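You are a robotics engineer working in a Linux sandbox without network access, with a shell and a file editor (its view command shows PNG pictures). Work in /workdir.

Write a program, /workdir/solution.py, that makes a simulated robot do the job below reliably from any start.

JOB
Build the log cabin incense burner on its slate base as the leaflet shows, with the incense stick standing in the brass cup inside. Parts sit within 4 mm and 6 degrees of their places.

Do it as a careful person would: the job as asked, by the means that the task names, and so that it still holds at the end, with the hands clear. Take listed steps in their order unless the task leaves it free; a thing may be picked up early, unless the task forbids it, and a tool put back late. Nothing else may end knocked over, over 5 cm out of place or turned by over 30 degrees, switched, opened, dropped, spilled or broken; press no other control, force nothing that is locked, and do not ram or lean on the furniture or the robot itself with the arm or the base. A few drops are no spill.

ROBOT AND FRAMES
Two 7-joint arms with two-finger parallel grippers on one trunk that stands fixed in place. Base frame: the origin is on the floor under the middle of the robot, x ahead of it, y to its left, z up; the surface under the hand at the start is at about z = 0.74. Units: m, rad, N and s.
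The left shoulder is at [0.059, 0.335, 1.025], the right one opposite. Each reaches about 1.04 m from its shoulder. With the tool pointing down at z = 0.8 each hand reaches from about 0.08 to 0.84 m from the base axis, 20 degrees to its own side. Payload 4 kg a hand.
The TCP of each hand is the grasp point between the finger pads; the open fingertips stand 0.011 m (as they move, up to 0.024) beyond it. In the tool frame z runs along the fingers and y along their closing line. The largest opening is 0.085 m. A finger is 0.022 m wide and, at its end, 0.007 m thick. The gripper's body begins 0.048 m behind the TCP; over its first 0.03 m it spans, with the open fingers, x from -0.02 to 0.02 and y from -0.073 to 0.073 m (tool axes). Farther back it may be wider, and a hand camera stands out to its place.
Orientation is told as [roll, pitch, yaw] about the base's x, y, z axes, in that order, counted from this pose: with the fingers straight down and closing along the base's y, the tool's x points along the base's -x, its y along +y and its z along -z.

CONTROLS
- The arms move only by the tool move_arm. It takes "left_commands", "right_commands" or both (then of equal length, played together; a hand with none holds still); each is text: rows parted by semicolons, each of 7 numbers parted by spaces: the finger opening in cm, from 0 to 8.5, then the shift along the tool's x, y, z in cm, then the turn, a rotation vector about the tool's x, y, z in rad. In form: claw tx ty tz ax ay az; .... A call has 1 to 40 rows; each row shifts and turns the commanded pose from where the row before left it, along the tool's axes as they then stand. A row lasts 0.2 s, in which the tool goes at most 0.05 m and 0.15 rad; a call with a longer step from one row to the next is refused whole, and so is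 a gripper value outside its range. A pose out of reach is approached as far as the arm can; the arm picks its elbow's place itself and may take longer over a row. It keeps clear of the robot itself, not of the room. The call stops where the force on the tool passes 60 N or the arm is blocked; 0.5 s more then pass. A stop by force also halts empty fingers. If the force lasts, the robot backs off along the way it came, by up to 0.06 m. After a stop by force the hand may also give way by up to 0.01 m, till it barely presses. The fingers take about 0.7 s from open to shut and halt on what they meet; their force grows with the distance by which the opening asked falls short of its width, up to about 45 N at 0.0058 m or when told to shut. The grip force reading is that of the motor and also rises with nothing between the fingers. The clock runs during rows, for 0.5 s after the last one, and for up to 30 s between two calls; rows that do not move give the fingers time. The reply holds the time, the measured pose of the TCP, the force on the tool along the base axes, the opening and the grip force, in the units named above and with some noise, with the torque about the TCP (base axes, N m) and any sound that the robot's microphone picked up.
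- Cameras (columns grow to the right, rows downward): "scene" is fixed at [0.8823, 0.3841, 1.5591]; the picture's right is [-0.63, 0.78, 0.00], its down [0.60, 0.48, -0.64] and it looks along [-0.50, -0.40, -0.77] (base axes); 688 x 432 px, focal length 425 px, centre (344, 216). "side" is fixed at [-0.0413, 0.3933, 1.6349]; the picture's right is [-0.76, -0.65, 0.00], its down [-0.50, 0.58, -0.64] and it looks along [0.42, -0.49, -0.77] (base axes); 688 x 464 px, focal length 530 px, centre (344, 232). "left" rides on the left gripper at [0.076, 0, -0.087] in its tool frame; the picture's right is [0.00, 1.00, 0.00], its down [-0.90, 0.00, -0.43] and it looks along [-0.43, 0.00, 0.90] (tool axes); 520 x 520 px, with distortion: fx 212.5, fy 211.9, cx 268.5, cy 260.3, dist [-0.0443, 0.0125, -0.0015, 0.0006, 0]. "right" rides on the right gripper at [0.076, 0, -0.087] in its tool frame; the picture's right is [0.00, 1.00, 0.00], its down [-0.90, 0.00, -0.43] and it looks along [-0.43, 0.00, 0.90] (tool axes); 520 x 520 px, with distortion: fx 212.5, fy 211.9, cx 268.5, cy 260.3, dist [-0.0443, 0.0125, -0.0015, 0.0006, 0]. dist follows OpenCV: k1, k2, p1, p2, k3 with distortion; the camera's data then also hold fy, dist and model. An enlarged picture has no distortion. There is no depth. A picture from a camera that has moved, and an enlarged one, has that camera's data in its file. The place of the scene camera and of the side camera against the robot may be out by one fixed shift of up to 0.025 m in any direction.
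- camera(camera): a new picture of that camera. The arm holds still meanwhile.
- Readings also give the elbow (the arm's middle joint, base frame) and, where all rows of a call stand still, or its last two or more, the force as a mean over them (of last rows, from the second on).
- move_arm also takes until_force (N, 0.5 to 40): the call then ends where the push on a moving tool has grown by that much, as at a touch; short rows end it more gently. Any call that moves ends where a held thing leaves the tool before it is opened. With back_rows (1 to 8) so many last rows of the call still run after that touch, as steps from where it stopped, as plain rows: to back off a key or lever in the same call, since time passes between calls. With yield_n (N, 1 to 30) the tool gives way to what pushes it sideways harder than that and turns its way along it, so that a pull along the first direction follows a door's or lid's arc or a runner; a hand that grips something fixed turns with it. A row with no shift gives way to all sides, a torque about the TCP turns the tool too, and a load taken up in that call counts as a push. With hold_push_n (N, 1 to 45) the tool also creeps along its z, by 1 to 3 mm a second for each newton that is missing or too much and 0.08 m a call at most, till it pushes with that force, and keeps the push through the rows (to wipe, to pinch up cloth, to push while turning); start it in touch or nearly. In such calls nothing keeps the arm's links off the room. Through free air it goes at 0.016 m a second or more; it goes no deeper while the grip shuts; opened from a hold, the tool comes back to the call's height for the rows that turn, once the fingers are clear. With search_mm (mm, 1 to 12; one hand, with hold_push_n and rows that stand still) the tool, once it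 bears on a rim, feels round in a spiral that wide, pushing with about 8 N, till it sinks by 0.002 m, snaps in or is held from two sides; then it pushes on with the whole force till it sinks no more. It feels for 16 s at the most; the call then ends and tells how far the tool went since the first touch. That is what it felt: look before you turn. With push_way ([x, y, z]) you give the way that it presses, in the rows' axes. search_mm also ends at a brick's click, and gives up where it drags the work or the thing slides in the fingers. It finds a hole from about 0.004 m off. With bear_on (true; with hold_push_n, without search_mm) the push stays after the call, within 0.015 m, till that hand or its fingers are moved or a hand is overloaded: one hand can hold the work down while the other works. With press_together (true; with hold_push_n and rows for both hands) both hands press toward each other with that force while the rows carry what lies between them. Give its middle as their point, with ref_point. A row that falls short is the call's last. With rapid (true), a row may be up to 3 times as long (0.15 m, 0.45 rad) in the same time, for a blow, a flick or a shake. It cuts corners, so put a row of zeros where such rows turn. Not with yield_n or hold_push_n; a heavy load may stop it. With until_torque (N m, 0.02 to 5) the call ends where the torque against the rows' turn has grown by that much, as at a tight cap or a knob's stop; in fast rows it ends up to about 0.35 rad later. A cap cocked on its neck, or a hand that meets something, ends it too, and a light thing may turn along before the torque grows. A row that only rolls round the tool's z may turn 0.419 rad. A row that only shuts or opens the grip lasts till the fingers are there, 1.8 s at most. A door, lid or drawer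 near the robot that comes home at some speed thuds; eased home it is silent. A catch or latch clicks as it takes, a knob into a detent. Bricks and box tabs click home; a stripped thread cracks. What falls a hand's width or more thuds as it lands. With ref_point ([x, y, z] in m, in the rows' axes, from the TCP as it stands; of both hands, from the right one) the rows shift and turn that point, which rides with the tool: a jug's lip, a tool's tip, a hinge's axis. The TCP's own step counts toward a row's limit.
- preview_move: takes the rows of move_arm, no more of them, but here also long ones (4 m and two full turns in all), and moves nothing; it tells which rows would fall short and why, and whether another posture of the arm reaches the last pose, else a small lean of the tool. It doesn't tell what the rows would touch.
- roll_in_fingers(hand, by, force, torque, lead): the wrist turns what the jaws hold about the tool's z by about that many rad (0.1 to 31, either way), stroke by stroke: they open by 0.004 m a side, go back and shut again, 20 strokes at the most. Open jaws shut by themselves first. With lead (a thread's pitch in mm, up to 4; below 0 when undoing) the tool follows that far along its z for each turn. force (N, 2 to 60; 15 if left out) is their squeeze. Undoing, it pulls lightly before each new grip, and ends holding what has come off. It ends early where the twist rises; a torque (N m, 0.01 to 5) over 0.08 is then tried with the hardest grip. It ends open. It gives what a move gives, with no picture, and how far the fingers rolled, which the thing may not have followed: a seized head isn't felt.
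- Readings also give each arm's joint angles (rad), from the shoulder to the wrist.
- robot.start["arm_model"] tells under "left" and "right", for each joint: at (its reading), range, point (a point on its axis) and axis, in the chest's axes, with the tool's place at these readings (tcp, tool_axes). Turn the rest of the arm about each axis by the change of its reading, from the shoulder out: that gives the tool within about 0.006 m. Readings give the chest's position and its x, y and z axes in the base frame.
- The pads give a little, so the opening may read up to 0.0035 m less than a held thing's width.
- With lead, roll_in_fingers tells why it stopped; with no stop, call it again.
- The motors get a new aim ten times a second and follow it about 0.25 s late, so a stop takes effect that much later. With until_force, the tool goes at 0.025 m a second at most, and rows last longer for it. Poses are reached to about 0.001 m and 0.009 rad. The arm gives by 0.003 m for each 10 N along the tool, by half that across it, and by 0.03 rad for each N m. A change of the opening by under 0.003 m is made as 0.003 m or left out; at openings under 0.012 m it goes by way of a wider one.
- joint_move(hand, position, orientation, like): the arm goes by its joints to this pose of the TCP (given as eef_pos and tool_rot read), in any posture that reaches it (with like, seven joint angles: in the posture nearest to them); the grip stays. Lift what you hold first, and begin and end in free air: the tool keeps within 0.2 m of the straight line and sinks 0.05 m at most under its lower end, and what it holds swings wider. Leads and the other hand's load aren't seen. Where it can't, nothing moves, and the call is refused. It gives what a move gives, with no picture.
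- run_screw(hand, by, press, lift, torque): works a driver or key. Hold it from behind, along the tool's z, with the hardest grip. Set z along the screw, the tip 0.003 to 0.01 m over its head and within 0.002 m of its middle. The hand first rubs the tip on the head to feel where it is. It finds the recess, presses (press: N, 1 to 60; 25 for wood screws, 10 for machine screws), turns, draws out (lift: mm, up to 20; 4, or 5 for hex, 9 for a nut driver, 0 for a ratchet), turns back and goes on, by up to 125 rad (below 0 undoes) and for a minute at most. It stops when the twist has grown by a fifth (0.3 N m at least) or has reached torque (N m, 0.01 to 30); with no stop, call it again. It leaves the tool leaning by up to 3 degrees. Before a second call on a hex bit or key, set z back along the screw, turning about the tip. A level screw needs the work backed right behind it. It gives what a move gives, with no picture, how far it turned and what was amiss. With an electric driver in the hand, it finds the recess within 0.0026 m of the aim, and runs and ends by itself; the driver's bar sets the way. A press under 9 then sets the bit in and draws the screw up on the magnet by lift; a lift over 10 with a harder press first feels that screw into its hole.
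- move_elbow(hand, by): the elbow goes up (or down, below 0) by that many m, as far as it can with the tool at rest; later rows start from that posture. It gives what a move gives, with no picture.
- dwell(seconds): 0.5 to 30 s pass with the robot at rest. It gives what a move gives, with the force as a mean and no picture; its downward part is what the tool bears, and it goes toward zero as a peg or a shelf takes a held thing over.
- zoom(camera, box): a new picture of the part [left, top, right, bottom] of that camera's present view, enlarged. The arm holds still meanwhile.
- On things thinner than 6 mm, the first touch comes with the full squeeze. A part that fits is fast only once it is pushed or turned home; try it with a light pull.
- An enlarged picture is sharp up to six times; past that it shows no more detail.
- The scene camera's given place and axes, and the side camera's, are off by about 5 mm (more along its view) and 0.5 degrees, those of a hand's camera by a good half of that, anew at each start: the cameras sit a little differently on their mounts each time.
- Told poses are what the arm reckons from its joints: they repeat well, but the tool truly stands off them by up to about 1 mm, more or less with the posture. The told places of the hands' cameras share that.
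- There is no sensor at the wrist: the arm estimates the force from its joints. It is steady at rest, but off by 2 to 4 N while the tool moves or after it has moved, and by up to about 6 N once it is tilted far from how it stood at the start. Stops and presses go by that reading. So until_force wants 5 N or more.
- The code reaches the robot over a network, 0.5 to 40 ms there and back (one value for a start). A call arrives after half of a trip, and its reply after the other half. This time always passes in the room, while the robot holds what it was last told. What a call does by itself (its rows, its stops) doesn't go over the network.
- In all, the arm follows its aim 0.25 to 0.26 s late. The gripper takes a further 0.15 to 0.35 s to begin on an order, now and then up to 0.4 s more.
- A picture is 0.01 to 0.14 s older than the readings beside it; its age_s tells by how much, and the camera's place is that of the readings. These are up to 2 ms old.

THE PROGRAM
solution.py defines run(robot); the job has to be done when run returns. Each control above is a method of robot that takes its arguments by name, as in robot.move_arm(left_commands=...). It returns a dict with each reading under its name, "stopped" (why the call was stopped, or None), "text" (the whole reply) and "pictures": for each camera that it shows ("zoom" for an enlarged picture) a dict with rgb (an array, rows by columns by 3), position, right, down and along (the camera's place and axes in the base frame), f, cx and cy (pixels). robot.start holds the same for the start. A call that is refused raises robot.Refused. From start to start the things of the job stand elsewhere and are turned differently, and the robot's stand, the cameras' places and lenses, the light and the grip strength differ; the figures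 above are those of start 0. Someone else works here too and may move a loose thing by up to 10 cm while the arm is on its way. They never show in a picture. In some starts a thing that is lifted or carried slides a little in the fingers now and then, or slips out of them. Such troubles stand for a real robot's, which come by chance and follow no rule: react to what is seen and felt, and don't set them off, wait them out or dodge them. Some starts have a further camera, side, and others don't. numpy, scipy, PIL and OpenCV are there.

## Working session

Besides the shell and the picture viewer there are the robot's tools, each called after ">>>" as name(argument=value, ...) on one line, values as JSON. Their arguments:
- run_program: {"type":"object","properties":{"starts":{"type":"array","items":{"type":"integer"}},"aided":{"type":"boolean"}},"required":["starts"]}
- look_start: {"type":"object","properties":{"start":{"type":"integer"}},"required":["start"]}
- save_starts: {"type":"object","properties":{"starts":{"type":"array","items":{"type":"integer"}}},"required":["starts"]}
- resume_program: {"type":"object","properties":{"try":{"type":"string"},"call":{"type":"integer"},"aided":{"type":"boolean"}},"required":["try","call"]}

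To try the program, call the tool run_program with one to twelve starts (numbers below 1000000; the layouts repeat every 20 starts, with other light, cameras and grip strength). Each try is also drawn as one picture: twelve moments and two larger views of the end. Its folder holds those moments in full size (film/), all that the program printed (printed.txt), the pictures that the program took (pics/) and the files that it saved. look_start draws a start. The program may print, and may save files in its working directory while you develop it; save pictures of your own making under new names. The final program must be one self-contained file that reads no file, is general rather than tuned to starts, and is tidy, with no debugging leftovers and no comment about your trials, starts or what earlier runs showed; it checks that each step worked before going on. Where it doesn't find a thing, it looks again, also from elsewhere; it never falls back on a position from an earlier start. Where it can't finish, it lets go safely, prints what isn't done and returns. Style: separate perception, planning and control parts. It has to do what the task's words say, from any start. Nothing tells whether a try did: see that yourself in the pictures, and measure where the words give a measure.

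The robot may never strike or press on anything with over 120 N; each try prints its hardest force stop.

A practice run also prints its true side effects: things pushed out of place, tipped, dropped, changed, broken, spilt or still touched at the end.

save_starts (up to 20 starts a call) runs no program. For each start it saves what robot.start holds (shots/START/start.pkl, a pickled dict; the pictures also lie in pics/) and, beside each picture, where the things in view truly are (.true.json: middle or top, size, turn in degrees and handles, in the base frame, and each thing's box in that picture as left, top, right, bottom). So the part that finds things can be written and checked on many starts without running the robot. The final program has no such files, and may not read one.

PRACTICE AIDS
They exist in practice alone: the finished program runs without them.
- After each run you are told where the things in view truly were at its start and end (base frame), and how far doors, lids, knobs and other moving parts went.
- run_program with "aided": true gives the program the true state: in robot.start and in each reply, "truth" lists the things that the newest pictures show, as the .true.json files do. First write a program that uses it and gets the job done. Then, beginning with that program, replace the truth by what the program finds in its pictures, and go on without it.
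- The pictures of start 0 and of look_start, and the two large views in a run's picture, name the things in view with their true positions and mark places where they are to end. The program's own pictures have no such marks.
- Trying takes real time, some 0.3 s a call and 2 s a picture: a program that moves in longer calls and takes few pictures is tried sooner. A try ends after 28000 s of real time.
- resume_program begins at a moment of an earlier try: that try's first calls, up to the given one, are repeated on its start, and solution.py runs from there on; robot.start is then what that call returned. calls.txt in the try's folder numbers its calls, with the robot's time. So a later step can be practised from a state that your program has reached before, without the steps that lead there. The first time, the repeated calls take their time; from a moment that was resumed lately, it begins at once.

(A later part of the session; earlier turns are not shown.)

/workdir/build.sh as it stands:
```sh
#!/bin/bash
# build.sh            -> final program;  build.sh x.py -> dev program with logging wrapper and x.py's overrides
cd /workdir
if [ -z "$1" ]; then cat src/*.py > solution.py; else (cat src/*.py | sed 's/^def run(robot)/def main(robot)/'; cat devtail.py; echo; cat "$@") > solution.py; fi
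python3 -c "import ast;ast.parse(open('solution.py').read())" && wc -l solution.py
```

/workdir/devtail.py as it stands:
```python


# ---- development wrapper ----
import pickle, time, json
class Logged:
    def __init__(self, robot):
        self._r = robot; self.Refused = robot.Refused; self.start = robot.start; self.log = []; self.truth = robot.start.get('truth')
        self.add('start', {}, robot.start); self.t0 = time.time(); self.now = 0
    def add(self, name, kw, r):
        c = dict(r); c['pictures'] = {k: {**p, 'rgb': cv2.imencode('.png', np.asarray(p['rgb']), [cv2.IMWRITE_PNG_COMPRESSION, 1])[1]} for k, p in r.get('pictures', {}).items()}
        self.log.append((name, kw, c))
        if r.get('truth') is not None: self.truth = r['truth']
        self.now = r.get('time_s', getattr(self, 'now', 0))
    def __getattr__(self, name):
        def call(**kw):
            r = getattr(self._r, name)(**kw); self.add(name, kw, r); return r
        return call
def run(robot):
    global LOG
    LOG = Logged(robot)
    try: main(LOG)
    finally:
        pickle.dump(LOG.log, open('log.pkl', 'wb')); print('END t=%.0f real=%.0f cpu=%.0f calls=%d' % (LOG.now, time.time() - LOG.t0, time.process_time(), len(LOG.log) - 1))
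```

```bash
cd /workdir && ./build.sh && sed -n 1,500p solution.py
```

```text
2186 solution.py
"""Builds the log cabin incense burner on its slate base."""

import collections
import contextlib
import functools
import itertools

import cv2
import numpy as np
from scipy import ndimage
from scipy.spatial import ConvexHull
from scipy.spatial.transform import Rotation

TABLE, WOOD, SLATE, GREEN, RED, OLIVE, STONE, BRASS, BLACK, FLOOR = range(10)


# ---------------------------------------------------------------------------
# Geometry: poses and solids made of convex pieces
# ---------------------------------------------------------------------------

MM = 0.001
UP = np.array([0.0, 0.0, 1.0])


def pose(position=(0, 0, 0), rotation=None):
    T = np.eye(4)
    T[:3, 3] = position
    if rotation is not None:
        T[:3, :3] = rotation
    return T


def turn(vector):
    return Rotation.from_rotvec(np.asarray(vector, float)).as_matrix()


def turn_vector(rotation):
    return Rotation.from_matrix(rotation).as_rotvec()


def about(axis, degrees):
    """A pure turn about the x, y or z axis."""
    return pose(rotation=turn(np.eye(3)["xyz".index(axis)] * np.radians(degrees)))


def inverse(T):
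    return pose(-T[:3, :3].T @ T[:3, 3], T[:3, :3].T)


def apply(T, points):
    return np.asarray(points) @ T[:3, :3].T + T[:3, 3]


def shifted(T, shift):
    return pose(T[:3, 3] + shift, T[:3, :3])


def nudged(T, step):
    """T shifted by step[:3] and turned about its own origin by step[3:]."""
    return pose(T[:3, 3] + step[:3], turn(step[3:]) @ T[:3, :3])


def between(A, B, share):
    change = turn_vector(B[:3, :3] @ A[:3, :3].T)
    return nudged(A, share * np.r_[B[:3, 3] - A[:3, 3], change])


def distance(A, B):
    return float(np.linalg.norm(A[:3, 3] - B[:3, 3]))


def angle(A, B):
    return float(np.arccos(np.clip((np.sum(A[:3, :3] * B[:3, :3]) - 1) / 2, -1, 1)))


def wrap(a):
    return (a + np.pi) % (2 * np.pi) - np.pi


def unit(v):
    return v / np.maximum(np.linalg.norm(v, axis=-1, keepdims=True), 1e-12)


class Convex:
    """The convex hull of some points (given in mm), with its faces and true edges."""

    def __init__(self, points, material):
        self.points = np.asarray(points, float) * MM
        self.material = material
        hull = ConvexHull(self.points)
        _, first = np.unique(np.round(hull.equations, 5) + 0.0, axis=0, return_index=True)
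        self.planes = hull.equations[first]
        self.triangles = hull.simplices
        ends, faces = [], []
        for i, corners in enumerate(hull.simplices):
            for k, j in enumerate(hull.neighbors[i]):
                normals = hull.equations[[i, j], :3]
                if i < j and normals[0] @ normals[1] < 0.9998:
                    ends.append(np.delete(corners, k))
                    faces.append(normals)
        self.edge_ends = np.array(ends)
        self.edge_faces = np.array(faces)


class Solid:
    """A rigid thing: the union of convex pieces."""

    def __init__(self, pieces):
        self.pieces = pieces
        self.points = np.vstack([p.points for p in pieces])
        self.low, self.high = self.points.min(0), self.points.max(0)
        self.middle = (self.low + self.high) / 2
        self.radius = np.linalg.norm(self.points - self.middle, axis=1).max()
        self.edges = np.vstack([p.points[p.edge_ends] for p in pieces])
        self.edge_faces = np.vstack([p.edge_faces for p in pieces])
        self.materials = np.array([p.material for p in pieces])
        most = max(len(p.planes) for p in pieces)
        self.planes = np.array([np.resize(p.planes, (most, 4)) for p in pieces])

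    def cast(self, origin, rays):
        """Depth, face normal and material where rays from one origin first meet the solid."""
        depth = np.full(len(rays), np.inf)
        normal = np.zeros((len(rays), 3))
        material = np.full(len(rays), TABLE)
        bounds = (np.array([self.low, self.high]) - origin)[:, None] / np.where(rays == 0, 1e-9, rays)
        near = bounds.max(0).min(1) > np.maximum(bounds.min(0).max(1), 0)
        if not near.any():
            return depth, normal, material
        height = self.planes[..., :3] @ origin + self.planes[..., 3]
        slope = np.tensordot(rays[near], self.planes[..., :3], (1, 2))
        slope[np.abs(slope) < 1e-9] = 1e-9
        reach = -height / slope
        entries = np.where(slope < 0, reach, -np.inf)
        enter = entries.max(2)
        leave = np.where(slope > 0, reach, np.inf).min(2)
        enter[(enter > leave) | (enter < 0)] = np.inf
        rows, piece = np.arange(len(enter)), enter.argmin(1)
        depth[near] = enter[rows, piece]
        normal[near] = self.planes[piece, entries[rows, piece].argmax(1), :3]
        material[near] = np.where(np.isfinite(depth[near]), self.materials[piece], TABLE)
        return depth, normal, material

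    def clearance(self, points):
        """A lower bound of each point's distance from the solid; below zero inside it."""
        height = np.tensordot(points, self.planes[..., :3], (1, 2)) + self.planes[..., 3]
        return height.max(2).min(1)

    def skin(self, spacing):
        """Points that cover the surface about evenly."""
        points = []
        for piece in self.pieces:
            for a, b, c in piece.points[piece.triangles]:
                n = int(max(np.linalg.norm([b - a, c - a, c - b], axis=1)) / spacing) + 1
                i, j = np.triu_indices(n + 1)
                points.append(a + np.outer((j - i) / n, b - a) + np.outer(i / n, c - a))
        points = np.vstack(points)
        points = points[self.clearance(points) > -0.5 * MM]
        _, first = np.unique(np.round(points / spacing), axis=0, return_index=True)
        return np.vstack([points[first], self.points[ConvexHull(self.points).vertices]])


def cast_all(bodies, origin, rays):
    """Casts rays at (solid, pose) pairs; also tells which of them each ray met (-1: none)."""
    depth = np.full(len(rays), np.inf)
    normal = np.zeros((len(rays), 3))
    material = np.full(len(rays), TABLE)
    which = np.full(len(rays), -1)
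    for k, (solid, T) in enumerate(bodies):
        R = T[:3, :3]
        d, n, m = solid.cast((origin - T[:3, 3]) @ R, rays @ R)
        nearer = d < depth
        depth[nearer], material[nearer], which[nearer] = d[nearer], m[nearer], k
        normal[nearer] = n[nearer] @ R.T
    return depth, normal, material, which


# ---------------------------------------------------------------------------
# The kit and the hand: shapes in mm
# ---------------------------------------------------------------------------

TABLE_TOP = 0.74
SLATE_TOP = 16.0
COURSE = 13.0
EAVES = 75.0
SHORT_WALL, LONG_WALL = 70.0, 50.0


def box(xs, ys, zs):
    return list(itertools.product(xs, ys, zs))


def both(half):
    return -half, half


def ring(radius, z, sides=20):
    return [(radius * np.cos(a), radius * np.sin(a), z) for a in np.arange(sides) * 2 * np.pi / sides]


def log_pieces(half_length, notch_at, middle=(0, 0, 0), floor=-13.0):
    """A log with a rounded square section and a chamfered notch above and below at each end."""
    def section(x, half_height=13.0, scale=1.0):
        a = np.arange(24) * np.pi / 12
        z = np.clip(13 * np.sign(np.sin(a)) * np.abs(np.sin(a)) ** 0.81, max(floor, -half_height), half_height)
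        y = 13 * np.sign(np.round(np.cos(a), 6)) * np.maximum(1 - np.abs(z / 13) ** 2.47, 0) ** 0.405
        return np.c_[np.full(24, x), y * scale, z * scale] + middle

    inner, outer = notch_at - 13.6, notch_at + 13.6
    hulls = [[section(x, 6.9) for x in both(half_length - 1)],
             [section(x, 9.5) for x in both(inner)] + [section(x) for x in both(inner - 2.6)]]
    for s in (-1, 1):
        hulls.append([section(s * outer, 9.5), section(s * (outer + 2.6)),
                      section(s * (half_length - 0.8)), section(s * half_length, scale=0.94)])
    return [Convex(np.vstack(h), WOOD) for h in hulls]


def base_pieces():
    """The slate with the brass cup at its origin, the two half logs, and the kerb round the doorway's place."""
    pieces = [Convex(box(both(115), (-112, 84.6), (0, 14.8)) + box(both(114.3), (-111.3, 83.9), (SLATE_TOP,)), SLATE),
              Convex(ring(15, 15) + ring(19.1, 19.2), BRASS),
              Convex(ring(10.8, 15) + ring(10.8, 26.8), BRASS),
              Convex(box(both(29.9), (-102.9, -96.7), (15, 19.4)) + box(both(28.4), (-101.4, -98.2), (20.9,)), STONE)]
    for s in (-1, 1):
        pieces += log_pieces(97, SHORT_WALL, (0, s * LONG_WALL, SLATE_TOP), floor=-1.0)
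        pieces.append(Convex(box((s * 23.2, s * 29.9), (-98, -64.7), (15, 19.4))
                             + box((s * 24.7, s * 28.4), (-98, -66.2), (20.9,)), STONE))
    return pieces


def gable_pieces():
    y = both(13)
    pieces = [Convex(box(both(74), y, (6.5, 15)) + box(both(5.5), y, (63,)), WOOD),
              Convex(box(both(36.3), y, (2, 8)) + box(both(34.3), y, (0,)), WOOD)]
    for s in (-1, 1):
        pieces.append(Convex(box((s * 63.8, s * 74), y, (2, 8)) + box((s * 65.8, s * 74), y, (0,)), WOOD))
    return pieces


def roof_pieces():
    pieces = [Convex(box(both(105), both(7.3), (60, 73.8)), GREEN),
              Convex(box(both(16), both(16), (58.6, 78)) + box(both(16), both(16), (59,)), STONE),
              Convex(box(both(7), both(7), (77, 89.8)) + box(both(5.5), both(5.5), (92,)), BRASS)]
    for s in (-1, 1):
        pieces.append(Convex(box(both(105), (s * 86,), (0, 6.1)) + box(both(105), (0,), (59, 66.2)), GREEN))
        pieces.append(Convex(box(both(16), (s * 16,), (52, 60)) + box(both(16), (s * 4,), (60,)), STONE))
    return pieces


def chimney_pieces():
    """A block with rounded edges, as four walls round its dark flue."""
    ball = np.vstack([ring(0.9 * np.cos(a), 0.9 * np.sin(a), 12) for a in np.radians(range(-90, 91, 30))])
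    block = np.vstack([corner + ball for corner in np.array(box(both(15.1), both(15.1), (0.9, 33.1)))])
    wall = np.maximum(block, (-16, 7.6, 0))
    walls = [Convex(apply(about("z", heading), wall), STONE) for heading in range(0, 360, 90)]
    return [*walls, Convex(box(both(7.6), both(7.6), (0.2, 33.8)), BLACK)]


def doorway_pieces():
    return [Convex(box(both(22), both(15), (0.3, 15.4)), WOOD), Convex(box(both(18.9), (6.8, 14.9), (14, 56)), RED)]


def stick_pieces():
    return [Convex(ring(6.3, 0) + ring(7, 0.8) + ring(7, 29.2) + ring(6.3, 30), OLIVE)]


def leaflet_pieces():
    return [Convex(box(both(210), both(96), (0,)) + box(both(210), (56, 58), (265,)), STONE)]


class Kind:
    """A kind of thing: its shape, how many there are, the turns that leave it looking the same, and
    the ways in which it can rest on the table (upright first, then toppled by these turns)."""

    def __init__(self, name, pieces, count=1, folds=1, flips=False, toppled=()):
        self.name, self.count, self.folds = name, count, folds
        self.solid = Solid(pieces)
        self.shape = [(self.solid, np.eye(4))]
        self.skin = self.solid.skin(0.015 if self.solid.radius > 0.2 else 0.006)
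        self.hull = Solid([Convex(self.solid.points[ConvexHull(self.solid.points).vertices] / MM, TABLE)])
        turns = [np.eye(4), *(about(*way) for way in toppled)]
        self.rests = [shifted(T, -apply(T, self.hull.points)[:, 2].min() * UP) for T in turns]
        self.symmetries = [about("z", 360 * k / folds) for k in range(folds)]
        if flips:
            over = pose(self.solid.middle) @ about("x", 180) @ pose(-self.solid.middle)
            self.symmetries += [S @ over for S in self.symmetries]

    def mismatch(self, A, B):
        """How far any point of the thing has to move to get from one pose to the other."""
        points = apply(B, self.hull.points)
        return min(np.linalg.norm(apply(A @ S, self.hull.points) - points, axis=1).max() for S in self.symmetries)


BASE = Kind("slate base", base_pieces())
STICK = Kind("incense stick", stick_pieces(), folds=20, flips=True, toppled=[("x", 90)])
SHORT_LOG = Kind("short log", log_pieces(77, LONG_WALL), count=4, folds=2, flips=True, toppled=[("x", 90), ("x", 45)])
LONG_LOG = Kind("long log", log_pieces(97, SHORT_WALL), count=4, folds=2, flips=True, toppled=[("x", 90), ("x", 45)])
DOORWAY = Kind("doorway", doorway_pieces(), toppled=[("x", -90), ("x", 118), ("y", 94), ("y", -94)])
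GABLE = Kind("gable", gable_pieces(), count=2, folds=2, toppled=[("x", 90), ("y", 145)])
ROOF = Kind("roof", roof_pieces(), folds=2, toppled=[("x", 133)])
CHIMNEY = Kind("chimney", chimney_pieces(), folds=4, flips=True, toppled=[("x", 90)])
LEAFLET = Kind("leaflet", leaflet_pieces())
PARTS = (ROOF, GABLE, LONG_LOG, SHORT_LOG, DOORWAY, CHIMNEY, STICK)
LOGS = (SHORT_LOG, LONG_LOG)


def fingertip(gap):
    """How far the fingertips stand beyond the TCP at this opening: they swing on a link."""
    return 0.024 - 0.05715 + np.sqrt(0.05715 ** 2 - max(gap / 2 - 0.005, 0) ** 2)


@functools.cache
def hand_solid(gap_mm, with_camera=True):
    """The gripper and the wrist in the tool frame."""
    h, t = gap_mm / 2, fingertip(gap_mm * MM) / MM
    hulls = [box(both(21), both(32), (-47,)) + box(both(21), both(40), (-62,)) + ring(40, -80, 8) + ring(42, -140, 8),
             ring(48, -140, 8) + ring(48, -350, 8)]
    for s in (-1, 1):
        def across(*ys):
            return [s * y for y in ys]
        hulls += [box(both(11), across(h, h + 7), (t, t - 38)) + box(both(7.5), across(h + 13.5), (t - 7, t - 38)),
                  box(both(13), across(h + 2, h + 14), (t - 36,)) + box(both(14), across(h + 1, h + 14), (t - 50,))
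                  + box(both(14), across(h + 32), (t - 44, t - 58)),
                  box(both(19), across(h + 1, h + 14), (t - 48,)) + box(both(19), across(6, 20), (-82,)),
                  box(both(14), across(h + 22, h + 34), (t - 52,)) + box(both(14), across(36, h / 2 + 58), (-78, -92))]
    if with_camera:
        hulls += [box((58, 104), both(20), (-122, -72)) + box((35,), both(20), (-135, -110)),
                  box((40, 90), both(48), (-185, -148)), box((-60, -30), both(19), (-132, -86))]
    return Solid([Convex(points, BLACK) for points in hulls])


Hand = collections.namedtuple("Hand", "solid skin")


@functools.cache
def hand_kind(gap_mm):
    """A hand as a thing that is in the other hand's way."""
    return Hand(hand_solid(gap_mm), hand_solid(gap_mm).skin(0.008))


# ---------------------------------------------------------------------------
# Perception: pictures and colours
# ---------------------------------------------------------------------------

# Colours as log ratios to the table's own. For each material: its range of lightness, then
# red minus green (dark end, light end, spread) and blue minus green (the same).
COLOURS = np.array([
    [-0.80, 0.35, 0.035, -0.015, 0.014, -0.045, 0.02, 0.017],
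    [-1.70, -0.30, 0.51, 0.28, 0.055, -0.43, -0.11, 0.105],
    [-1.20, -0.20, -0.10, -0.08, 0.022, 0.16, 0.15, 0.026],
    [-1.70, -0.35, -0.54, -0.40, 0.070, -0.33, -0.07, 0.065],
    [-1.80, -0.35, 1.13, 0.62, 0.125, -0.20, 0.10, 0.075],
    [-1.90, -0.35, 0.10, 0.00, 0.035, -0.52, -0.36, 0.080],
    [-1.05, 0.40, 0.08, -0.025, 0.022, -0.045, 0.105, 0.026],
    [-2.20, 0.20, 0.53, 0.05, 0.090, -1.80, -0.62, 0.230],
    [-3.50, -1.25, 0.08, 0.00, 0.040, -0.02, 0.05, 0.050]], np.float32)
DARK_LEVEL = 6.0
WORK_AREA = np.array([[0.1, -0.8], [1.1, 0.8]])


def likelihoods(rgb, white):
    """How likely each material (first axis) is to show these colours."""
    level = (rgb / white).max(-1, keepdims=True)
    clipped = (rgb > 244) & (rgb.min(-1, keepdims=True) < 250)
    rgb = np.where(clipped, np.maximum(rgb, white * level), rgb)
    logs = np.log((rgb + DARK_LEVEL) / (white + DARK_LEVEL)).astype(np.float32)
    light, red, blue = logs.mean(-1), logs[..., 0] - logs[..., 1], logs[..., 2] - logs[..., 1]
    grain = (1.2 / (rgb.mean(-1) + DARK_LEVEL)).astype(np.float32) ** 2
    grain += (0.05 * np.minimum(light + 0.6, 0)) ** 2
    odds = []
    for dark, bright, red0, red1, red_spread, blue0, blue1, blue_spread in COLOURS:
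        inside = np.clip(light, dark, bright)
        share = (inside - dark) / (bright - dark)
        red_var, blue_var = red_spread ** 2 + grain, blue_spread ** 2 + grain
        misfit = ((red - red0 - share * (red1 - red0)) ** 2 / red_var
                  + (blue - blue0 - share * (blue1 - blue0)) ** 2 / blue_var
                  + ((light - inside) / np.where(light > bright, 0.15, 0.3)) ** 2)
        odds.append((1 + misfit / 8) ** -5 / np.sqrt(red_var * blue_var) / (bright - dark))
    return np.array(odds)


def camera_pose(data):
    u, _, vt = np.linalg.svd(np.c_[data["right"], data["down"], data["along"]])
    return pose(data["position"], u @ vt)


class Eye:
    """What is known of one hand's camera: its mount, the mount's error, and the table's colour and outline."""

    def __init__(self, data, reading):
        self.lens = data
        self.mount = inverse(reading) @ camera_pose(data)
        self.pairs = [(reading, camera_pose(data))]
        self.offset = np.zeros(3)
        self.error = np.zeros(6)
        self.white = np.full(3, 200.0)
        self.table = WORK_AREA

    def compare(self, data, reading):
        """The camera's told places stand off the tool's readings by a small fixed shift, which the wrist's
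        turns tell apart from the mount."""
        self.pairs.append((reading, camera_pose(data)))
        rows = [np.c_[tool[:3, :3], np.eye(3)] for tool, _ in self.pairs] + [0.2 * np.eye(6)[3:]]
        gaps = [camera[:3, 3] - tool[:3, 3] for tool, camera in self.pairs] + [np.zeros(3)]
        self.mount[:3, 3], self.offset = np.split(np.linalg.lstsq(np.vstack(rows), np.hstack(gaps), rcond=None)[0], 2)

    def correction(self):
        return nudged(np.eye(4), self.error)


class Picture:
    """An undistorted picture from a hand's camera."""

    def __init__(self, data, eye, gap):
        self.rgb = np.asarray(data["rgb"], np.float32)
        self.eye = eye
        self.told = camera_pose(data)
        self.f = data["f"]
        self.centre = np.array([data["cx"], data["cy"]])
        self.tool = self.told @ inverse(eye.mount)
        self.hand = (hand_solid(round(gap / MM) - 2, False), self.tool)

    @property
    def camera(self):
        return self.told @ self.eye.correction()

    def project(self, points):
        local = apply(inverse(self.camera), points)
        return local[..., :2] / np.maximum(local[..., 2:], 1e-3) * self.f + self.centre

    def rays(self, pixels):
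        flat = (pixels - self.centre) / self.f
        return unit(np.c_[flat, np.ones(len(flat))]) @ self.camera[:3, :3].T

    def expect(self, bodies, pixels):
        """What should show at these pixels, as `cast_all` tells it; beyond the table's edge it is the floor."""
        origin, rays = self.camera[:3, 3], self.rays(pixels)
        depth, normal, material, which = cast_all(bodies, origin, rays)
        ground = origin[:2] + rays[:, :2] * (TABLE_TOP - origin[2]) / np.minimum(rays[:, 2:], -1e-3)
        low, high = self.eye.table
        material[(which < 0) & ((ground < low + 0.004) | (ground > high - 0.004)).any(1)] = FLOOR
        return depth, normal, material, which

    @property
    def grid(self):
        """The middles of the picture's blocks of 3 by 3 pixels."""
        height, width = self.rgb.shape[:2]
        return np.stack(np.meshgrid(np.arange(0, width, 3), np.arange(0, height, 3)), -1).reshape(-1, 2) + 1.5

    def spread(self, values):
        """An image of the picture's size from a value for each point of the grid."""
        height, width = self.rgb.shape[:2]
        small = values.reshape(-1, (width + 2) // 3).astype(np.float32)
        return cv2.resize(small, None, fx=3, fy=3, interpolation=cv2.INTER_NEAREST)[:height, :width]

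    def holds(self, pixels, margin=3):
        return ((pixels > margin) & (pixels < np.array(self.rgb.shape[1::-1]) - margin)).all(-1)

    def sample(self, pixels, image=None):
        """Values of the picture (or of an image of its size) at a 2-d array of pixel places."""
        at = (pixels - 0.5).astype(np.float32)
        image = self.rgb if image is None else image
        return cv2.remap(image, at, None, cv2.INTER_LINEAR, borderMode=cv2.BORDER_REPLICATE)

    def clear_of_hand(self):
        """An image that is 1 where the hand's own fingers do not hide the view."""
        mask = np.ones(self.rgb.shape[:2], np.float32)
        for piece in self.hand[0].pieces[2:]:
            corners = self.project(apply(self.tool, piece.points)).clip(-9000, 9000)
            cv2.fillConvexPoly(mask, cv2.convexHull(corners.astype(np.int32)), 0)
        body = self.project(apply(self.tool, [(0.024, 0, -0.047)]))[0, 1]
        mask[max(int(body), 0):] = 0
        return mask

    def materials(self, rgb):
        odds = likelihoods(rgb, self.eye.white)
        return odds / (odds.sum(0) + 0.05)


def table_colour(picture):
    """The table's colour from a picture of its middle, even where a channel is clipped."""
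    middle = itertools.product(np.linspace(0.42, 0.7, 50), np.linspace(-0.3, 0.3, 100), [TABLE_TOP])
    pixels = picture.project(np.array(list(middle)))[None]
    colours = picture.sample(pixels)[picture.holds(pixels) & (picture.sample(pixels, picture.clear_of_hand) > 0.5)]
    light = colours.mean(1)
    lit = colours[light > 0.8 * np.percentile(light, 80)]
    weakest = np.median(lit, 0).argmin()
    whole = lit[lit.max(1) < 250]
    if len(whole) < 0.02 * len(lit):
        return np.median(lit, 0)
    tint = np.median(whole / whole[:, weakest, None], 0)
    return tint * np.median(lit[:, weakest])


# ---------------------------------------------------------------------------
# Perception: fitting a shape's edges to pictures
# ---------------------------------------------------------------------------

ON_TABLE = np.array([0.03, 0.03, 0.0003, 0.001, 0.001, 0.3])
MOUNT_DOUBT = np.array([0.003, 0.003, 0.005, 0.005, 0.005, 0.005])
```

```bash
cd /workdir && sed -n 501,1000p solution.py
```

```text
# The tints of the light: as on the open table, and bluer in the hand's shade.
LIGHTS = np.array([[1.0, 1.0, 1.0], [0.93, 1.0, 1.07]])
Fit = collections.namedtuple("Fit", "pose score seen doubt")


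def outline(picture, bodies, others, most):
    """Points on the edges of (solid, pose) pairs that the picture should show.

    Gives their places, pixels and normals in the picture, the materials on the two sides and how
    clear an edge to expect (1 where the material changes).
    """
    origin = picture.camera[:3, 3]
    starts, ends, owners = [], [], []
    for k, (solid, T) in enumerate(bodies):
        towards = apply(inverse(T), origin) - solid.edges.mean(1)
        front = np.einsum("efi,ei->ef", solid.edge_faces, towards) > 0
        sharp = (solid.edge_faces[:, 0] * solid.edge_faces[:, 1]).sum(1) < 0.75
        edges = apply(T, solid.edges[(front[:, 0] != front[:, 1]) | (front.all(1) & sharp)])
        starts.append(edges[:, 0])
        ends.append(edges[:, 1])
        owners.append(np.full(len(edges), k))
    starts, ends, owners = np.vstack(starts), np.vstack(ends), np.concatenate(owners)
    lengths = np.linalg.norm(np.cross(ends - starts, unit(starts - origin)), axis=1)
    run = np.r_[0, np.cumsum(lengths)]
    pixel = distance(picture.camera, bodies[0][1]) / picture.f
    spacing = max(4 * pixel, run[-1] / (8 * most))
    along = np.arange(spacing / 2, run[-1], spacing)
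    edge = np.searchsorted(run, along) - 1
    way = ends[edge] - starts[edge]
    points = starts[edge] + way * ((along - run[edge]) / lengths[edge])[:, None]
    keep = np.flatnonzero(picture.holds(picture.project(points), 6))
    keep = keep[::len(keep) // (3 * most) + 1]
    points, way, owners = points[keep], way[keep], owners[edge[keep]]
    for k, (solid, T) in enumerate(bodies):
        mine = np.flatnonzero(owners == k)
        owners[mine[solid.clearance(apply(inverse(T), points[mine])) < -0.3 * MM]] = -1
    points, way = points[owners >= 0], way[owners >= 0]
    pixels = picture.project(points)
    normals = unit(picture.project(points + MM * unit(way)) - pixels)[:, ::-1] * [-1, 1]

    scene = [*bodies, *others, picture.hand]
    offset = max(1.5, 0.5 * MM / pixel)
    sides = picture.expect(scene, np.vstack([pixels - offset * normals, pixels + offset * normals]))
    depth, face, material, which = (a.reshape(2, len(points), *a.shape[1:]) for a in sides)
    reach = np.linalg.norm(points - origin, axis=1)
    nearest = which[depth.argmin(0), np.arange(len(points))]
    shown = ((depth.max(0) > reach - 2 * MM) & (np.abs(depth.min(0) - reach) < 10 * MM)
             & (nearest < len(bodies)) & (which != len(scene) - 1).all(0))
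    step = np.minimum(depth.max(0), 9) - np.minimum(depth.min(0), 9) > 12 * MM
    crease = (face[0] * face[1]).sum(1) < 0.75
    floor = (material == FLOOR).any(0)
    clarity = np.select([floor, material[0] != material[1], step, crease], [0.4, 1.0, 0.4, 0.2], 0.0) * shown
    keep = clarity > 0
    return points[keep], pixels[keep], normals[keep], material[:, keep], clarity[keep]


def suitability(profile, materials, white):
    """For each place on each profile of colours: how well those before and after it suit the two materials."""
    rows = np.arange(len(profile))
    odds = likelihoods(profile, white)
    odds[OLIVE] += odds[BLACK]  # in the fingers' shade the stick loses its colour
    odds = np.concatenate([np.sqrt(odds / (odds.max(0) + 0.02)), np.full_like(odds[:1], 0.7)])
    window = np.array([1, 1, 1, 0, 0, 0, 0, 0, 0]) / 3
    before = ndimage.correlate1d(odds[materials[0], rows], window, axis=1, mode="nearest")
    after = ndimage.correlate1d(odds[materials[1], rows], window[::-1], axis=1, mode="nearest")
    return (0.03 + before) * (0.03 + after)


def edges_across(picture, pixels, normals, materials, reach):
    """The four likeliest edges within reach (in pixels) of each point: offsets and weights."""
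    count, half = len(pixels), 20
    stride = np.maximum(1.0, reach / (half - 4))
    steps = np.arange(-half, half + 1)
    across = (stride[:, None] * steps)[:, :, None, None] * normals[:, None, None]
    beside = np.linspace(-2.4, 2.4, 4)[:, None] * (normals[:, ::-1] * [-1, 1])[:, None, None]
    grid = pixels[:, None, None] + across + beside
    profile = picture.sample(grid.reshape(count, -1, 2)).reshape(count, len(steps), -1, 3).mean(2)
    slope = np.linalg.norm(ndimage.gaussian_filter1d(profile, 0.9, axis=1, order=1), axis=2)
    contrast = slope / (ndimage.uniform_filter1d(profile.mean(2), 5, axis=1) + 20)

    rows = np.arange(count)
    suits = np.max([suitability(profile, materials, picture.eye.white * tint) for tint in LIGHTS], 0)
    weight = suits * contrast ** 2 / (contrast ** 2 + 0.06 ** 2) * np.sqrt(slope / (slope.max(1, keepdims=True) + 1e-6))
    weight *= (slope >= np.roll(slope, 1, 1)) & (slope > np.roll(slope, -1, 1)) & (np.abs(steps) < half - 2)

    best = np.clip(np.argsort(-weight, axis=1)[:, :4], 1, 2 * half - 1)
    left, peak, right = (slope[rows[:, None], best + k] for k in (-1, 0, 1))
    fine = np.clip(0.5 * (left - right) / np.minimum(left - 2 * peak + right, -1e-3), -0.5, 0.5)
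    return (steps[best] + fine) * stride[:, None], weight[rows[:, None], best]


def edge_evidence(picture, bodies, others, reach, most):
    """Edge points with the direction in which the picture fixes each, and candidate offsets in m."""
    points, pixels, normals, materials, clarity = outline(picture, bodies, others, most)
    if len(points) < 4:
        return None
    camera = picture.camera
    local = apply(inverse(camera), points)
    gradient = np.c_[normals, -(normals * local[:, :2]).sum(1) / local[:, 2]]
    pixel = local[:, 2] / picture.f / np.linalg.norm(gradient, axis=1)
    offsets, weights = edges_across(picture, pixels, normals, materials, reach / pixel)
    share = np.full(len(points), min(1.0, 60 / clarity.sum()))
    return dict(points=points, ways=unit(gradient) @ camera[:3, :3].T, offsets=offsets * pixel[:, None],
                weights=weights, pixel=pixel, clarity=clarity, share=share,
                camera=np.c_[-unit(gradient), -np.cross(local, unit(gradient))])


def fit_shape(pictures, shape, guess, others=(), frame=None, doubt=ON_TABLE, reaches=(10, 4, 1.5), eye=None):
    """Moves a rigid shape, given as (solid, local pose) pairs, till its edges lie on the pictures'.

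    The guess is trusted as far as `doubt` says, along and about the axes of `frame`. With `eye`, that
    camera's mount is corrected as well. `seen` counts the points on clear edges that the pictures
    should show, and the score is the share of them that were found.
    """
    frame = pose(guess[:3, 3]) if frame is None else frame
    trust = 1 / np.r_[doubt, MOUNT_DOUBT if eye else np.full(6, 1e-7)] ** 2
    state = np.r_[np.zeros(6), eye.error if eye else np.zeros(6)]
    T = guess
    for reach in np.array(reaches) * MM:
        bodies = [(solid, T @ local) for solid, local in shape]
        found = [edge_evidence(p, bodies, others, reach, 250 if reach > 5 * MM else 450) for p in pictures]
        found = [e for e in found if e]
        if not found:
            return Fit(guess, 0.0, 0.0, np.full(6, np.inf))
        e = {key: np.concatenate([f[key] for f in found]) for key in found[0]}
        ways = e["ways"] @ frame[:3, :3]
        arms = apply(inverse(frame), e["points"]) - state[:3]
        J = np.c_[ways, np.cross(arms, ways), e["camera"]]
        change = np.zeros(12)
        for blur in reach * np.array([0.5, 0.4, 0.3, 0.22, 0.16, 0.12]):
            sigma = np.sqrt(blur ** 2 + (0.2 * MM) ** 2 + (0.4 * e["pixel"]) ** 2)
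            misses = e["offsets"] - (J @ change)[:, None]
            belief = e["weights"] * np.exp(-0.5 * (misses / sigma[:, None]) ** 2)
            belief /= belief.sum(1, keepdims=True) + 0.06
            weight = e["clarity"] * e["share"] / sigma ** 2
            information = (J.T * (weight * belief.sum(1))) @ J + np.diag(trust)
            pull = J.T @ (weight * (belief * misses).sum(1)) - trust * (state + change)
            change += np.linalg.solve(information, pull)
        state += change
        T = frame @ nudged(np.eye(4), state[:6]) @ inverse(frame) @ guess
        if eye:
            eye.error = state[6:].copy()
    close = np.abs(e["offsets"] - (J @ change)[:, None]) < (0.6 * MM + e["pixel"])[:, None]
    met = np.minimum((e["weights"] * close).max(1) / 0.25, 1)
    counts = e["clarity"] ** 3
    spread = np.sqrt(np.diag(np.linalg.inv(information))[:6])
    return Fit(T, float(met @ counts / (counts.sum() + 3)), float(counts.sum()), spread)


# ---------------------------------------------------------------------------
# Perception: searching the table
# ---------------------------------------------------------------------------

CELL = 0.004
LAYERS = np.array([4, 11, 19, 29, 40, 52, 68]) * MM
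PRINTED, BARE = len(COLOURS), len(COLOURS) + 1
Find = collections.namedtuple("Find", "kind pose score rest", defaults=[1.0, 0])


class Volume:
    """What the pictures agree on in layers over the table: which material stands where, and where it is bare."""

    def __init__(self, pictures, area, screens=()):
        self.xs, self.ys = (np.arange(low, high, CELL) for low, high in area.T)
        flat = np.stack(np.meshgrid(self.xs, self.ys, indexing="ij"), -1)
        self.cells = np.zeros((BARE + 1, len(LAYERS), *flat.shape[:2]), np.float32)
        stuff, bare = self.cells[:BARE], self.cells[BARE]
        views = np.zeros_like(bare)
        for picture in pictures:
            odds = picture.materials(cv2.GaussianBlur(picture.rgb, (0, 0), 0.7))
            odds = [*odds, odds[[STONE, SLATE, GREEN]].sum(0)]
            clear = picture.clear_of_hand * picture.spread(picture.expect(solids(screens), picture.grid)[2] == TABLE)
            for k, height in enumerate(LAYERS):
                pixels = picture.project(np.dstack([flat, np.full(flat.shape[:2], TABLE_TOP + height)]))
                seen = picture.holds(pixels) * picture.sample(pixels, clear)
                shows = np.array([picture.sample(pixels, image) for image in odds]) * seen
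                bare[k] = np.maximum(bare[k], shows[TABLE])
                stuff[:, k] += shows
                views[k] += seen
        stuff /= np.maximum(views, 0.5)
        stuff[WOOD:PRINTED] *= 1 - 0.7 * bare
        bare[views < 0.5] = 0.5

    def table_outline(self):
        """The lowest and highest x and y of the table top."""
        top = cv2.morphologyEx((self.cells[BARE, 0] > 0.6).astype(np.uint8), cv2.MORPH_OPEN, np.ones((5, 5)))
        xs, ys = self.xs[top.sum(1) > 0.15 / CELL], self.ys[top.sum(0) > 0.1 / CELL]
        return np.array([[xs[0], ys[0]], [xs[-1], ys[-1]]]) if len(xs) and len(ys) else WORK_AREA

    def erase(self, find):
        """Takes the place of a thing that has been found for empty."""
        flat = np.stack(np.meshgrid(self.xs, self.ys, indexing="ij"), -1)
        near = np.linalg.norm(flat - find.pose[:2, 3], axis=2) < find.kind.solid.radius + 0.02
        foot = np.c_[flat[near], np.full(near.sum(), TABLE_TOP + 0.01)]
        near[near] = find.kind.hull.clearance(apply(inverse(find.pose), foot)) < 0.006
        self.cells[:BARE, :, near] = 0
        self.cells[BARE][:, near] = 0.7

    def matches(self, kind, most):
        """The best poses of a thing that stands upright on the table."""
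        inside, outside = probes(kind)
        pad = int(2 * kind.solid.radius / CELL) + 6
        size = self.cells.shape[2:]
        padded = functools.cache(lambda channel, layer: np.pad(self.cells[channel, layer], pad))

        def agreement(groups, heading, floor):
            product = np.ones(size, np.float32)
            for channel, points in groups:
                total = np.zeros(size, np.float32)
                cells = np.round(points[:, :2] @ turn(heading * UP)[:2, :2].T / CELL).astype(int) + pad
                for (i, j), layer in zip(cells, points[:, 2].astype(int)):
                    total += padded(channel, layer)[i:i + size[0], j:j + size[1]]
                product *= floor + total / len(points)
            return product ** (1 / len(groups))

        span = 2 * np.pi / kind.folds
        peaks = []
        for heading in np.linspace(0, span, int(span * min(kind.solid.radius, 0.15) / 0.008) + 1, endpoint=False):
            score = agreement(inside, heading, 0.01) * agreement(outside, heading, 0.15)
            i, j = np.nonzero((score > 0.06) & (score == cv2.dilate(score, np.ones((5, 5), np.uint8))))
            peaks += zip(score[i, j], self.xs[i], self.ys[j], np.full(len(i), heading))
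        chosen = []
        for score, x, y, heading in sorted(peaks, reverse=True):
            if len(chosen) == most or (chosen and score < 0.3 * chosen[0][0]):
                break
            if not any(np.hypot(x - u, y - v) < 0.018 and abs(wrap((heading - h) * 2 * np.pi / span)) < 2 / span
                       for _, u, v, h in chosen):
                chosen.append((score, x, y, heading))
        return [pose((x, y, TABLE_TOP), turn(heading * UP)) @ kind.rests[0] for _, x, y, heading in chosen]


@functools.cache
def probes(kind):
    """Points (x, y, layer) within an upright thing, by the material over them, and beside it, by side.

    Of the leaflet only the front counts, as it hides all behind that.
    """
    low, high = kind.solid.low[:2], kind.solid.high[:2]
    xs, ys = (np.arange(np.floor(a / CELL) - 3, b / CELL + 3) * CELL for a, b in zip(low, high))
    if kind is LEAFLET:
        ys = ys[ys < low[1] + 0.025]
    grid = thinned(np.array(list(itertools.product(xs, ys, range(len(LAYERS))))), 12000)
    local = apply(inverse(kind.rests[0]), np.c_[grid[:, :2], LAYERS[grid[:, 2].astype(int)]])
    gap = kind.hull.clearance(local)
    within = np.flatnonzero((kind.solid.clearance(local) < -1.0 * MM) & (gap > -0.014))[:90]
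    cover = np.array([kind.solid.cast(point + UP, -UP[None])[2][0] for point in local[within]])
    inside = [(material, grid[within[cover == material]]) for material in set(cover) if np.sum(cover == material) > 5]
    beside = grid[(gap > 4 * MM) & (gap < 9 * MM) & (grid[:, 2] < 4)]
    side = np.c_[low - beside[:, :2], beside[:, :2] - high].argmax(1)
    if kind is LEAFLET:
        return [(PRINTED, grid[within])], [(TABLE, beside[side == k][:14]) for k in set(side)]
    return inside, [(BARE, beside[side == k][:14]) for k in set(side)]


def thinned(rows, most):
    return rows[np.random.default_rng(0).permutation(len(rows))[:most]]


def best_views(pictures, kind, T, most):
    """The pictures that show most of the thing, and largest."""
    points = apply(T, thinned(kind.skin, 60))
    worth = []
    for picture in pictures:
        pixels = picture.project(points)
        share = np.mean(picture.holds(pixels) * picture.sample(pixels[None], picture.clear_of_hand)[0])
        steep = unit(picture.camera[:3, 3] - T[:3, 3])[2]
        worth.append((share > 0.25) * share ** 2 * steep * picture.f / distance(picture.camera, T))
    return [pictures[k] for k in np.argsort(worth)[::-1][:most] if worth[k] > 0.15 * max(worth)]


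def clash(a, b):
    """Whether two finds claim the same room; the base's cup is hollow for the stick."""
    def share(inner, outer):
        points = apply(inverse(outer.pose) @ inner.pose, thinned(inner.kind.skin, 150))
        points = 0.9 * points + 0.1 * points.mean(0)
        in_cup = (inner.kind is STICK and outer.kind is BASE) & (np.linalg.norm(points[:, :2], axis=1) < 0.011)
        return np.mean((outer.kind.solid.clearance(points) < -0.5 * MM) & ~in_cup)
    return distance(a.pose, b.pose) < a.kind.solid.radius + b.kind.solid.radius and max(share(a, b), share(b, a)) > 0.1


def solids(finds):
    return [(find.kind.solid, find.pose) for find in finds]


def length_credit(pictures, find, others):
    """How far to believe that a log is of its kind, from 0 to 1: long and short ones differ in little but
    where the wood ends, and that cannot be told against a wooden floor."""
    if find.kind not in LOGS:
        return 1.0
    rows = np.array(list(itertools.product((-34, -26, -18, -12, -9, -6, 7, 10, 13), (-4, 0, 4), (0,)))) * MM
    credit = 1.0
    for end in both(1):
        points = apply(find.pose, (rows + [find.kind.solid.high[0], 0, 0]) * end)
        shares = collections.defaultdict(list)
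        for picture in pictures:
            pixels = picture.project(points)
            _, _, material, which = picture.expect([*solids([find, *others]), picture.hand], pixels)
            seen = picture.holds(pixels) & (picture.sample(pixels[None], picture.clear_of_hand)[0] > 0.5)
            odds = picture.materials(picture.sample(pixels[None])[0])
            stretches = [("tip", (which == 0) & (rows[:, 0] > -0.015), 1 - odds[WOOD]),
                         ("beyond", np.isin(material, (TABLE, SLATE)), odds[WOOD]),
                         *((x, (which == 0) & (rows[:, 0] == x), odds[TABLE]) for x in rows[:9:3, 0])]
            for name, these, amiss in stretches:
                if np.sum(these & seen) > 2:
                    shares[name].append(amiss[these & seen].mean())
        if any((min if name == "beyond" else np.median)(values) > 0.65 for name, values in shares.items()):
            return 0.0
        tip = apply(find.pose, (end * (find.kind.solid.high[0] - 0.012), 0, 0))[:2]
        if any((tip < picture.eye.table[0]).any() or (tip > picture.eye.table[1]).any() for picture in pictures):
            credit = 0.8
    return credit


def credited(pictures, finds, others):
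    return [find._replace(score=find.score * length_credit(pictures, find, others)) for find in finds]


def search(pictures, volume, kinds, known=()):
    """Finds all things of these kinds that stand upright on the table, besides the known ones."""
    def fitted(find, others, reaches):
        views = best_views(pictures, find.kind, find.pose, 3)
        fit = fit_shape(views, find.kind.shape, find.pose, solids(others), reaches=reaches)
        lone_witness = len(views) == 1 < len(pictures)
        return credited(views, [Find(find.kind, fit.pose, fit.score * (0.7 if lone_witness else 1))], others)[0]

    def rough(kind):
        return (24, 12, 6, 3) if kind.solid.radius > 0.12 else (14, 6, 2.5) if kind in LOGS else (8, 4, 2.5)

    def wanted(kind):
        return kind.count - sum(find.kind is kind for find in [*known, *found])

    found = []
    for least in (0.75, 0.6, 0.4):
        others = [*known, *found]
        for find in others:
            volume.erase(find)
        guesses = [Find(kind, T) for kind in kinds if wanted(kind) for T in volume.matches(kind, 3 * wanted(kind) + 5)]
        candidates = [fitted(guess, others, rough(guess.kind))
                      for guess in guesses if not any(clash(guess, find) for find in others)]
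        for find in sorted(candidates, key=lambda find: -find.score):
            if find.score > least and wanted(find.kind) and not any(clash(find, other) for other in [*known, *found]):
                found.append(find)
    return [fitted(find, [*known, *found[:k], *found[k + 1:]], (4, 2.5)) for k, find in enumerate(found)]


# ---------------------------------------------------------------------------
# Perception: parts that have fallen and may lie anyhow
# ---------------------------------------------------------------------------

ANYHOW = np.array([0.02, 0.02, 0.01, 0.25, 0.25, 0.3])
SEAT_PLAY = np.array([0.0008, 0.0008, 0.0004, 0.003, 0.003, 0.02])
VIEW_PLAY = np.array([0.0015, 0.0015, 0.0004, 0.003, 0.003, 0.01])
STRAY_HEIGHT = 0.18


def surprise(picture, kind, known):
    """Two images: how much each pixel speaks for one more thing of this kind, and how far the known things are."""
    depth, _, material, _ = picture.expect(solids(known), picture.grid)
    expected = cv2.dilate(picture.spread(np.isin(material, [*kind.solid.materials, FLOOR])), np.ones((4, 4)))
    odds = picture.materials(cv2.GaussianBlur(picture.rgb, (0, 0), 0.7))
    shows = odds[np.unique(kind.solid.materials)].sum(0)
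    return shows * (1 - expected) - 1.5 * (odds.sum(0) - shows), picture.spread(np.minimum(depth, 9))


class Clues:
    """How well each spot over a part of the table agrees with one more thing of a kind being there."""

    def __init__(self, pictures, kind, known, area):
        self.kind = kind
        self.corner = np.r_[area[0], TABLE_TOP]
        axes = [np.arange(*ends, CELL) for ends in zip(self.corner, np.r_[area[1], TABLE_TOP + STRAY_HEIGHT])]
        grid = np.stack(np.meshgrid(*axes, indexing="ij"), -1).reshape(len(axes[0]), -1, 3)
        total, views = np.full(grid.shape[:2], -0.3), np.full(grid.shape[:2], 0.6)
        for picture in pictures:
            worth, depth = surprise(picture, kind, known)
            pixels = picture.project(grid)
            in_front = np.linalg.norm(grid - picture.camera[:3, 3], axis=2) < picture.sample(pixels, depth) + CELL
            seen = picture.holds(pixels) * in_front * picture.sample(pixels, picture.clear_of_hand)
            total += seen * picture.sample(pixels, worth)
            views += seen
        self.worth = (total / views).reshape([len(axis) for axis in axes])
        self.random = np.random.default_rng(0)
        points = self.random.uniform(kind.solid.low, kind.solid.high, (6000, 3))
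        self.probes = points[kind.solid.clearance(points) < -0.5 * MM][:90] - kind.solid.middle

    def scores(self, middles, rotations):
        cells = (middles[:, None] + self.probes @ rotations.transpose(0, 2, 1) - self.corner) / CELL
        return ndimage.map_coordinates(self.worth, cells.transpose(2, 0, 1), order=1, cval=-1.5).mean(1)

    def guesses(self, rest, tilt, most):
        """The likeliest poses that are tilted from this rest by about `tilt` at most."""
        hot = np.argwhere(self.worth > max(0.15, 0.35 * self.worth.max())) * CELL + self.corner
        if not len(hot):
            return []
        random, count = self.random, 4000
        rotations = (turn(random.uniform(-tilt, tilt, (count, 3)) * [1, 1, 0])
                     @ turn(random.uniform(-np.pi, np.pi, (count, 1)) * UP) @ rest[:3, :3])
        middles = random.choice(hot, count) - np.einsum("nij,nj->ni", rotations, random.choice(self.probes, count))
        best = np.argsort(-self.scores(middles, rotations))[:70]
        middles, rotations = middles[best], rotations[best]
        scores = self.scores(middles, rotations)
        for size in np.geomspace(0.008, 0.0012, 120):
            steps = random.normal(0, size, (len(best), 6)) * (random.random((len(best), 6)) < 0.5)
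            turns = steps[:, 3:] / self.kind.solid.radius * [tilt > 0, tilt > 0, 1]
            moved, turned = middles + steps[:, :3], turn(turns) @ rotations
            new = self.scores(moved, turned)
            better = new > scores
            middles[better], rotations[better], scores[better] = moved[better], turned[better], new[better]
        chosen = []
        for k in np.argsort(-scores):
            if len(chosen) == most or scores[k] < max(0.5 * scores.max(), 0.0):
                break
            T = pose(middles[k], rotations[k]) @ pose(-self.kind.solid.middle)
            if all(self.kind.mismatch(T, other) > 0.006 for other in chosen):
                chosen.append(T)
        return chosen


def resting(kind, T):
    """The poses near this one in which the part rests on the table, each with its rest's number."""
    middle = apply(T, kind.solid.middle)
    for number, rest in enumerate(kind.rests):
        R = max(((T @ S @ inverse(rest))[:3, :3] for S in kind.symmetries), key=lambda R: R[2, 2])
        level = pose(TABLE_TOP * UP, turn(np.arctan2(R[1, 0] - R[0, 1], R[0, 0] + R[1, 1]) * UP)) @ rest
        off = middle - apply(level, kind.solid.middle)
        if R[2, 2] > 0.55 and abs(off[2]) < 0.015:
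            yield number, shifted(level, off * [1, 1, 0])


def propped(find, known):
    """Whether a part in this pose stays above the table and touches something."""
    points = apply(find.pose, find.kind.skin)
    gaps = [other.kind.solid.clearance(apply(inverse(other.pose), points)).min() for other in known
            if distance(find.pose, other.pose) < 2 * (find.kind.solid.radius + other.kind.solid.radius)]
    return points[:, 2].min() > TABLE_TOP - 0.004 and min(gaps, default=1) < 0.005


def refit(pictures, kind, T, known, doubt=ANYHOW, reaches=(9, 4, 2)):
    frame = pose(apply(T, kind.solid.middle))
    return fit_shape(best_views(pictures, kind, T, 4), kind.shape, T, solids(known), frame, doubt, reaches)


def rolls(kind, T):
    """The pose and, for a log, those that look much the same."""
    return [T @ about("x", degrees) for degrees in ((0, 45, 90, -45) if kind in LOGS else (0,))]


def explain(pictures, kind, guesses, known, places, doubted=()):
    """The likeliest find near one of these poses: seated in one of the places, resting on the table or, if that
    fits clearly better, propped up on a known or doubted thing. Its score is zero if none of these can be."""
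    finds, levels = [], []
    for T in (rolled for guess in guesses for rolled in rolls(kind, guess)):
        free = refit(pictures, kind, T, known, reaches=(6, 3, 1.5))
        askew = Find(kind, free.pose, free.score - 0.05 - 0.6 / np.sqrt(free.seen + 1), None)
        finds += [askew] if propped(askew, [*known, *doubted]) else []
        for number, level in resting(kind, T):
            if all(kind.mismatch(level, other) > 0.004 for other in levels):
                levels.append(level)
                fit = refit(pictures, kind, level, known, ON_TABLE, (8, 3, 1.5))
                finds.append(Find(kind, fit.pose, fit.score, number))
    finds = [find for find in finds if not any(clash(find, other) for other in known)]
    finds += [Find(kind, place, refit(pictures, kind, place, known, SEAT_PLAY, (2.5, 1.2)).score, None)
              for place in places if any(kind.mismatch(place, guess) < 0.025 for guess in guesses)]
    return max(credited(pictures, finds, known), key=lambda find: find.score, default=Find(kind, guesses[0], 0.0))


def search_stray(pictures, kind, known, area):
    """Rough finds of one more part of this kind, however it lies; the best come first."""
    clues = Clues(pictures, kind, known, area)
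    reaches = (30, 22, 15, 9, 4, 2) if kind is ROOF else (9, 4, 2)
    fits = [refit(pictures, kind, T, known, reaches=reaches) for rest in kind.rests for tilt in (0.0, 0.9)
            for T in clues.guesses(rest, tilt, 4)]
    finds = credited(pictures, [Find(kind, fit.pose, fit.score, None) for fit in fits], known)
    return sorted(finds, key=lambda find: -find.score)


def unmoved(pictures, find, others):
    """Whether most pictures that show a thing's place show it there; one that is hidden passes."""
    fits = [refit([picture], find.kind, find.pose, others, VIEW_PLAY, (3, 1.5)) for picture in pictures]
    seen = sum(fit.seen for fit in fits)
    return seen < 10 or sum(fit.score * fit.seen for fit in fits) / seen > 0.72


# ---------------------------------------------------------------------------
# Planning: what an arm can reach
# ---------------------------------------------------------------------------

FINGERS_DOWN = np.diag([-1.0, 1.0, -1.0])
NEAREST, FARTHEST = 0.275, 0.722
MOST_TWIST = 2.8


def tool_rotation(heading, lean=(0, 0, 0)):
    """Fingers down with the camera's side towards `heading`, then leant by a turn vector."""
    return turn(lean) @ turn((heading - np.pi) * UP) @ FINGERS_DOWN


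def heading_and_lean(T):
    axis = np.cross(-UP, T[:3, 2])
    lean = unit(axis) * np.arctan2(np.linalg.norm(axis), -T[2, 2])
```

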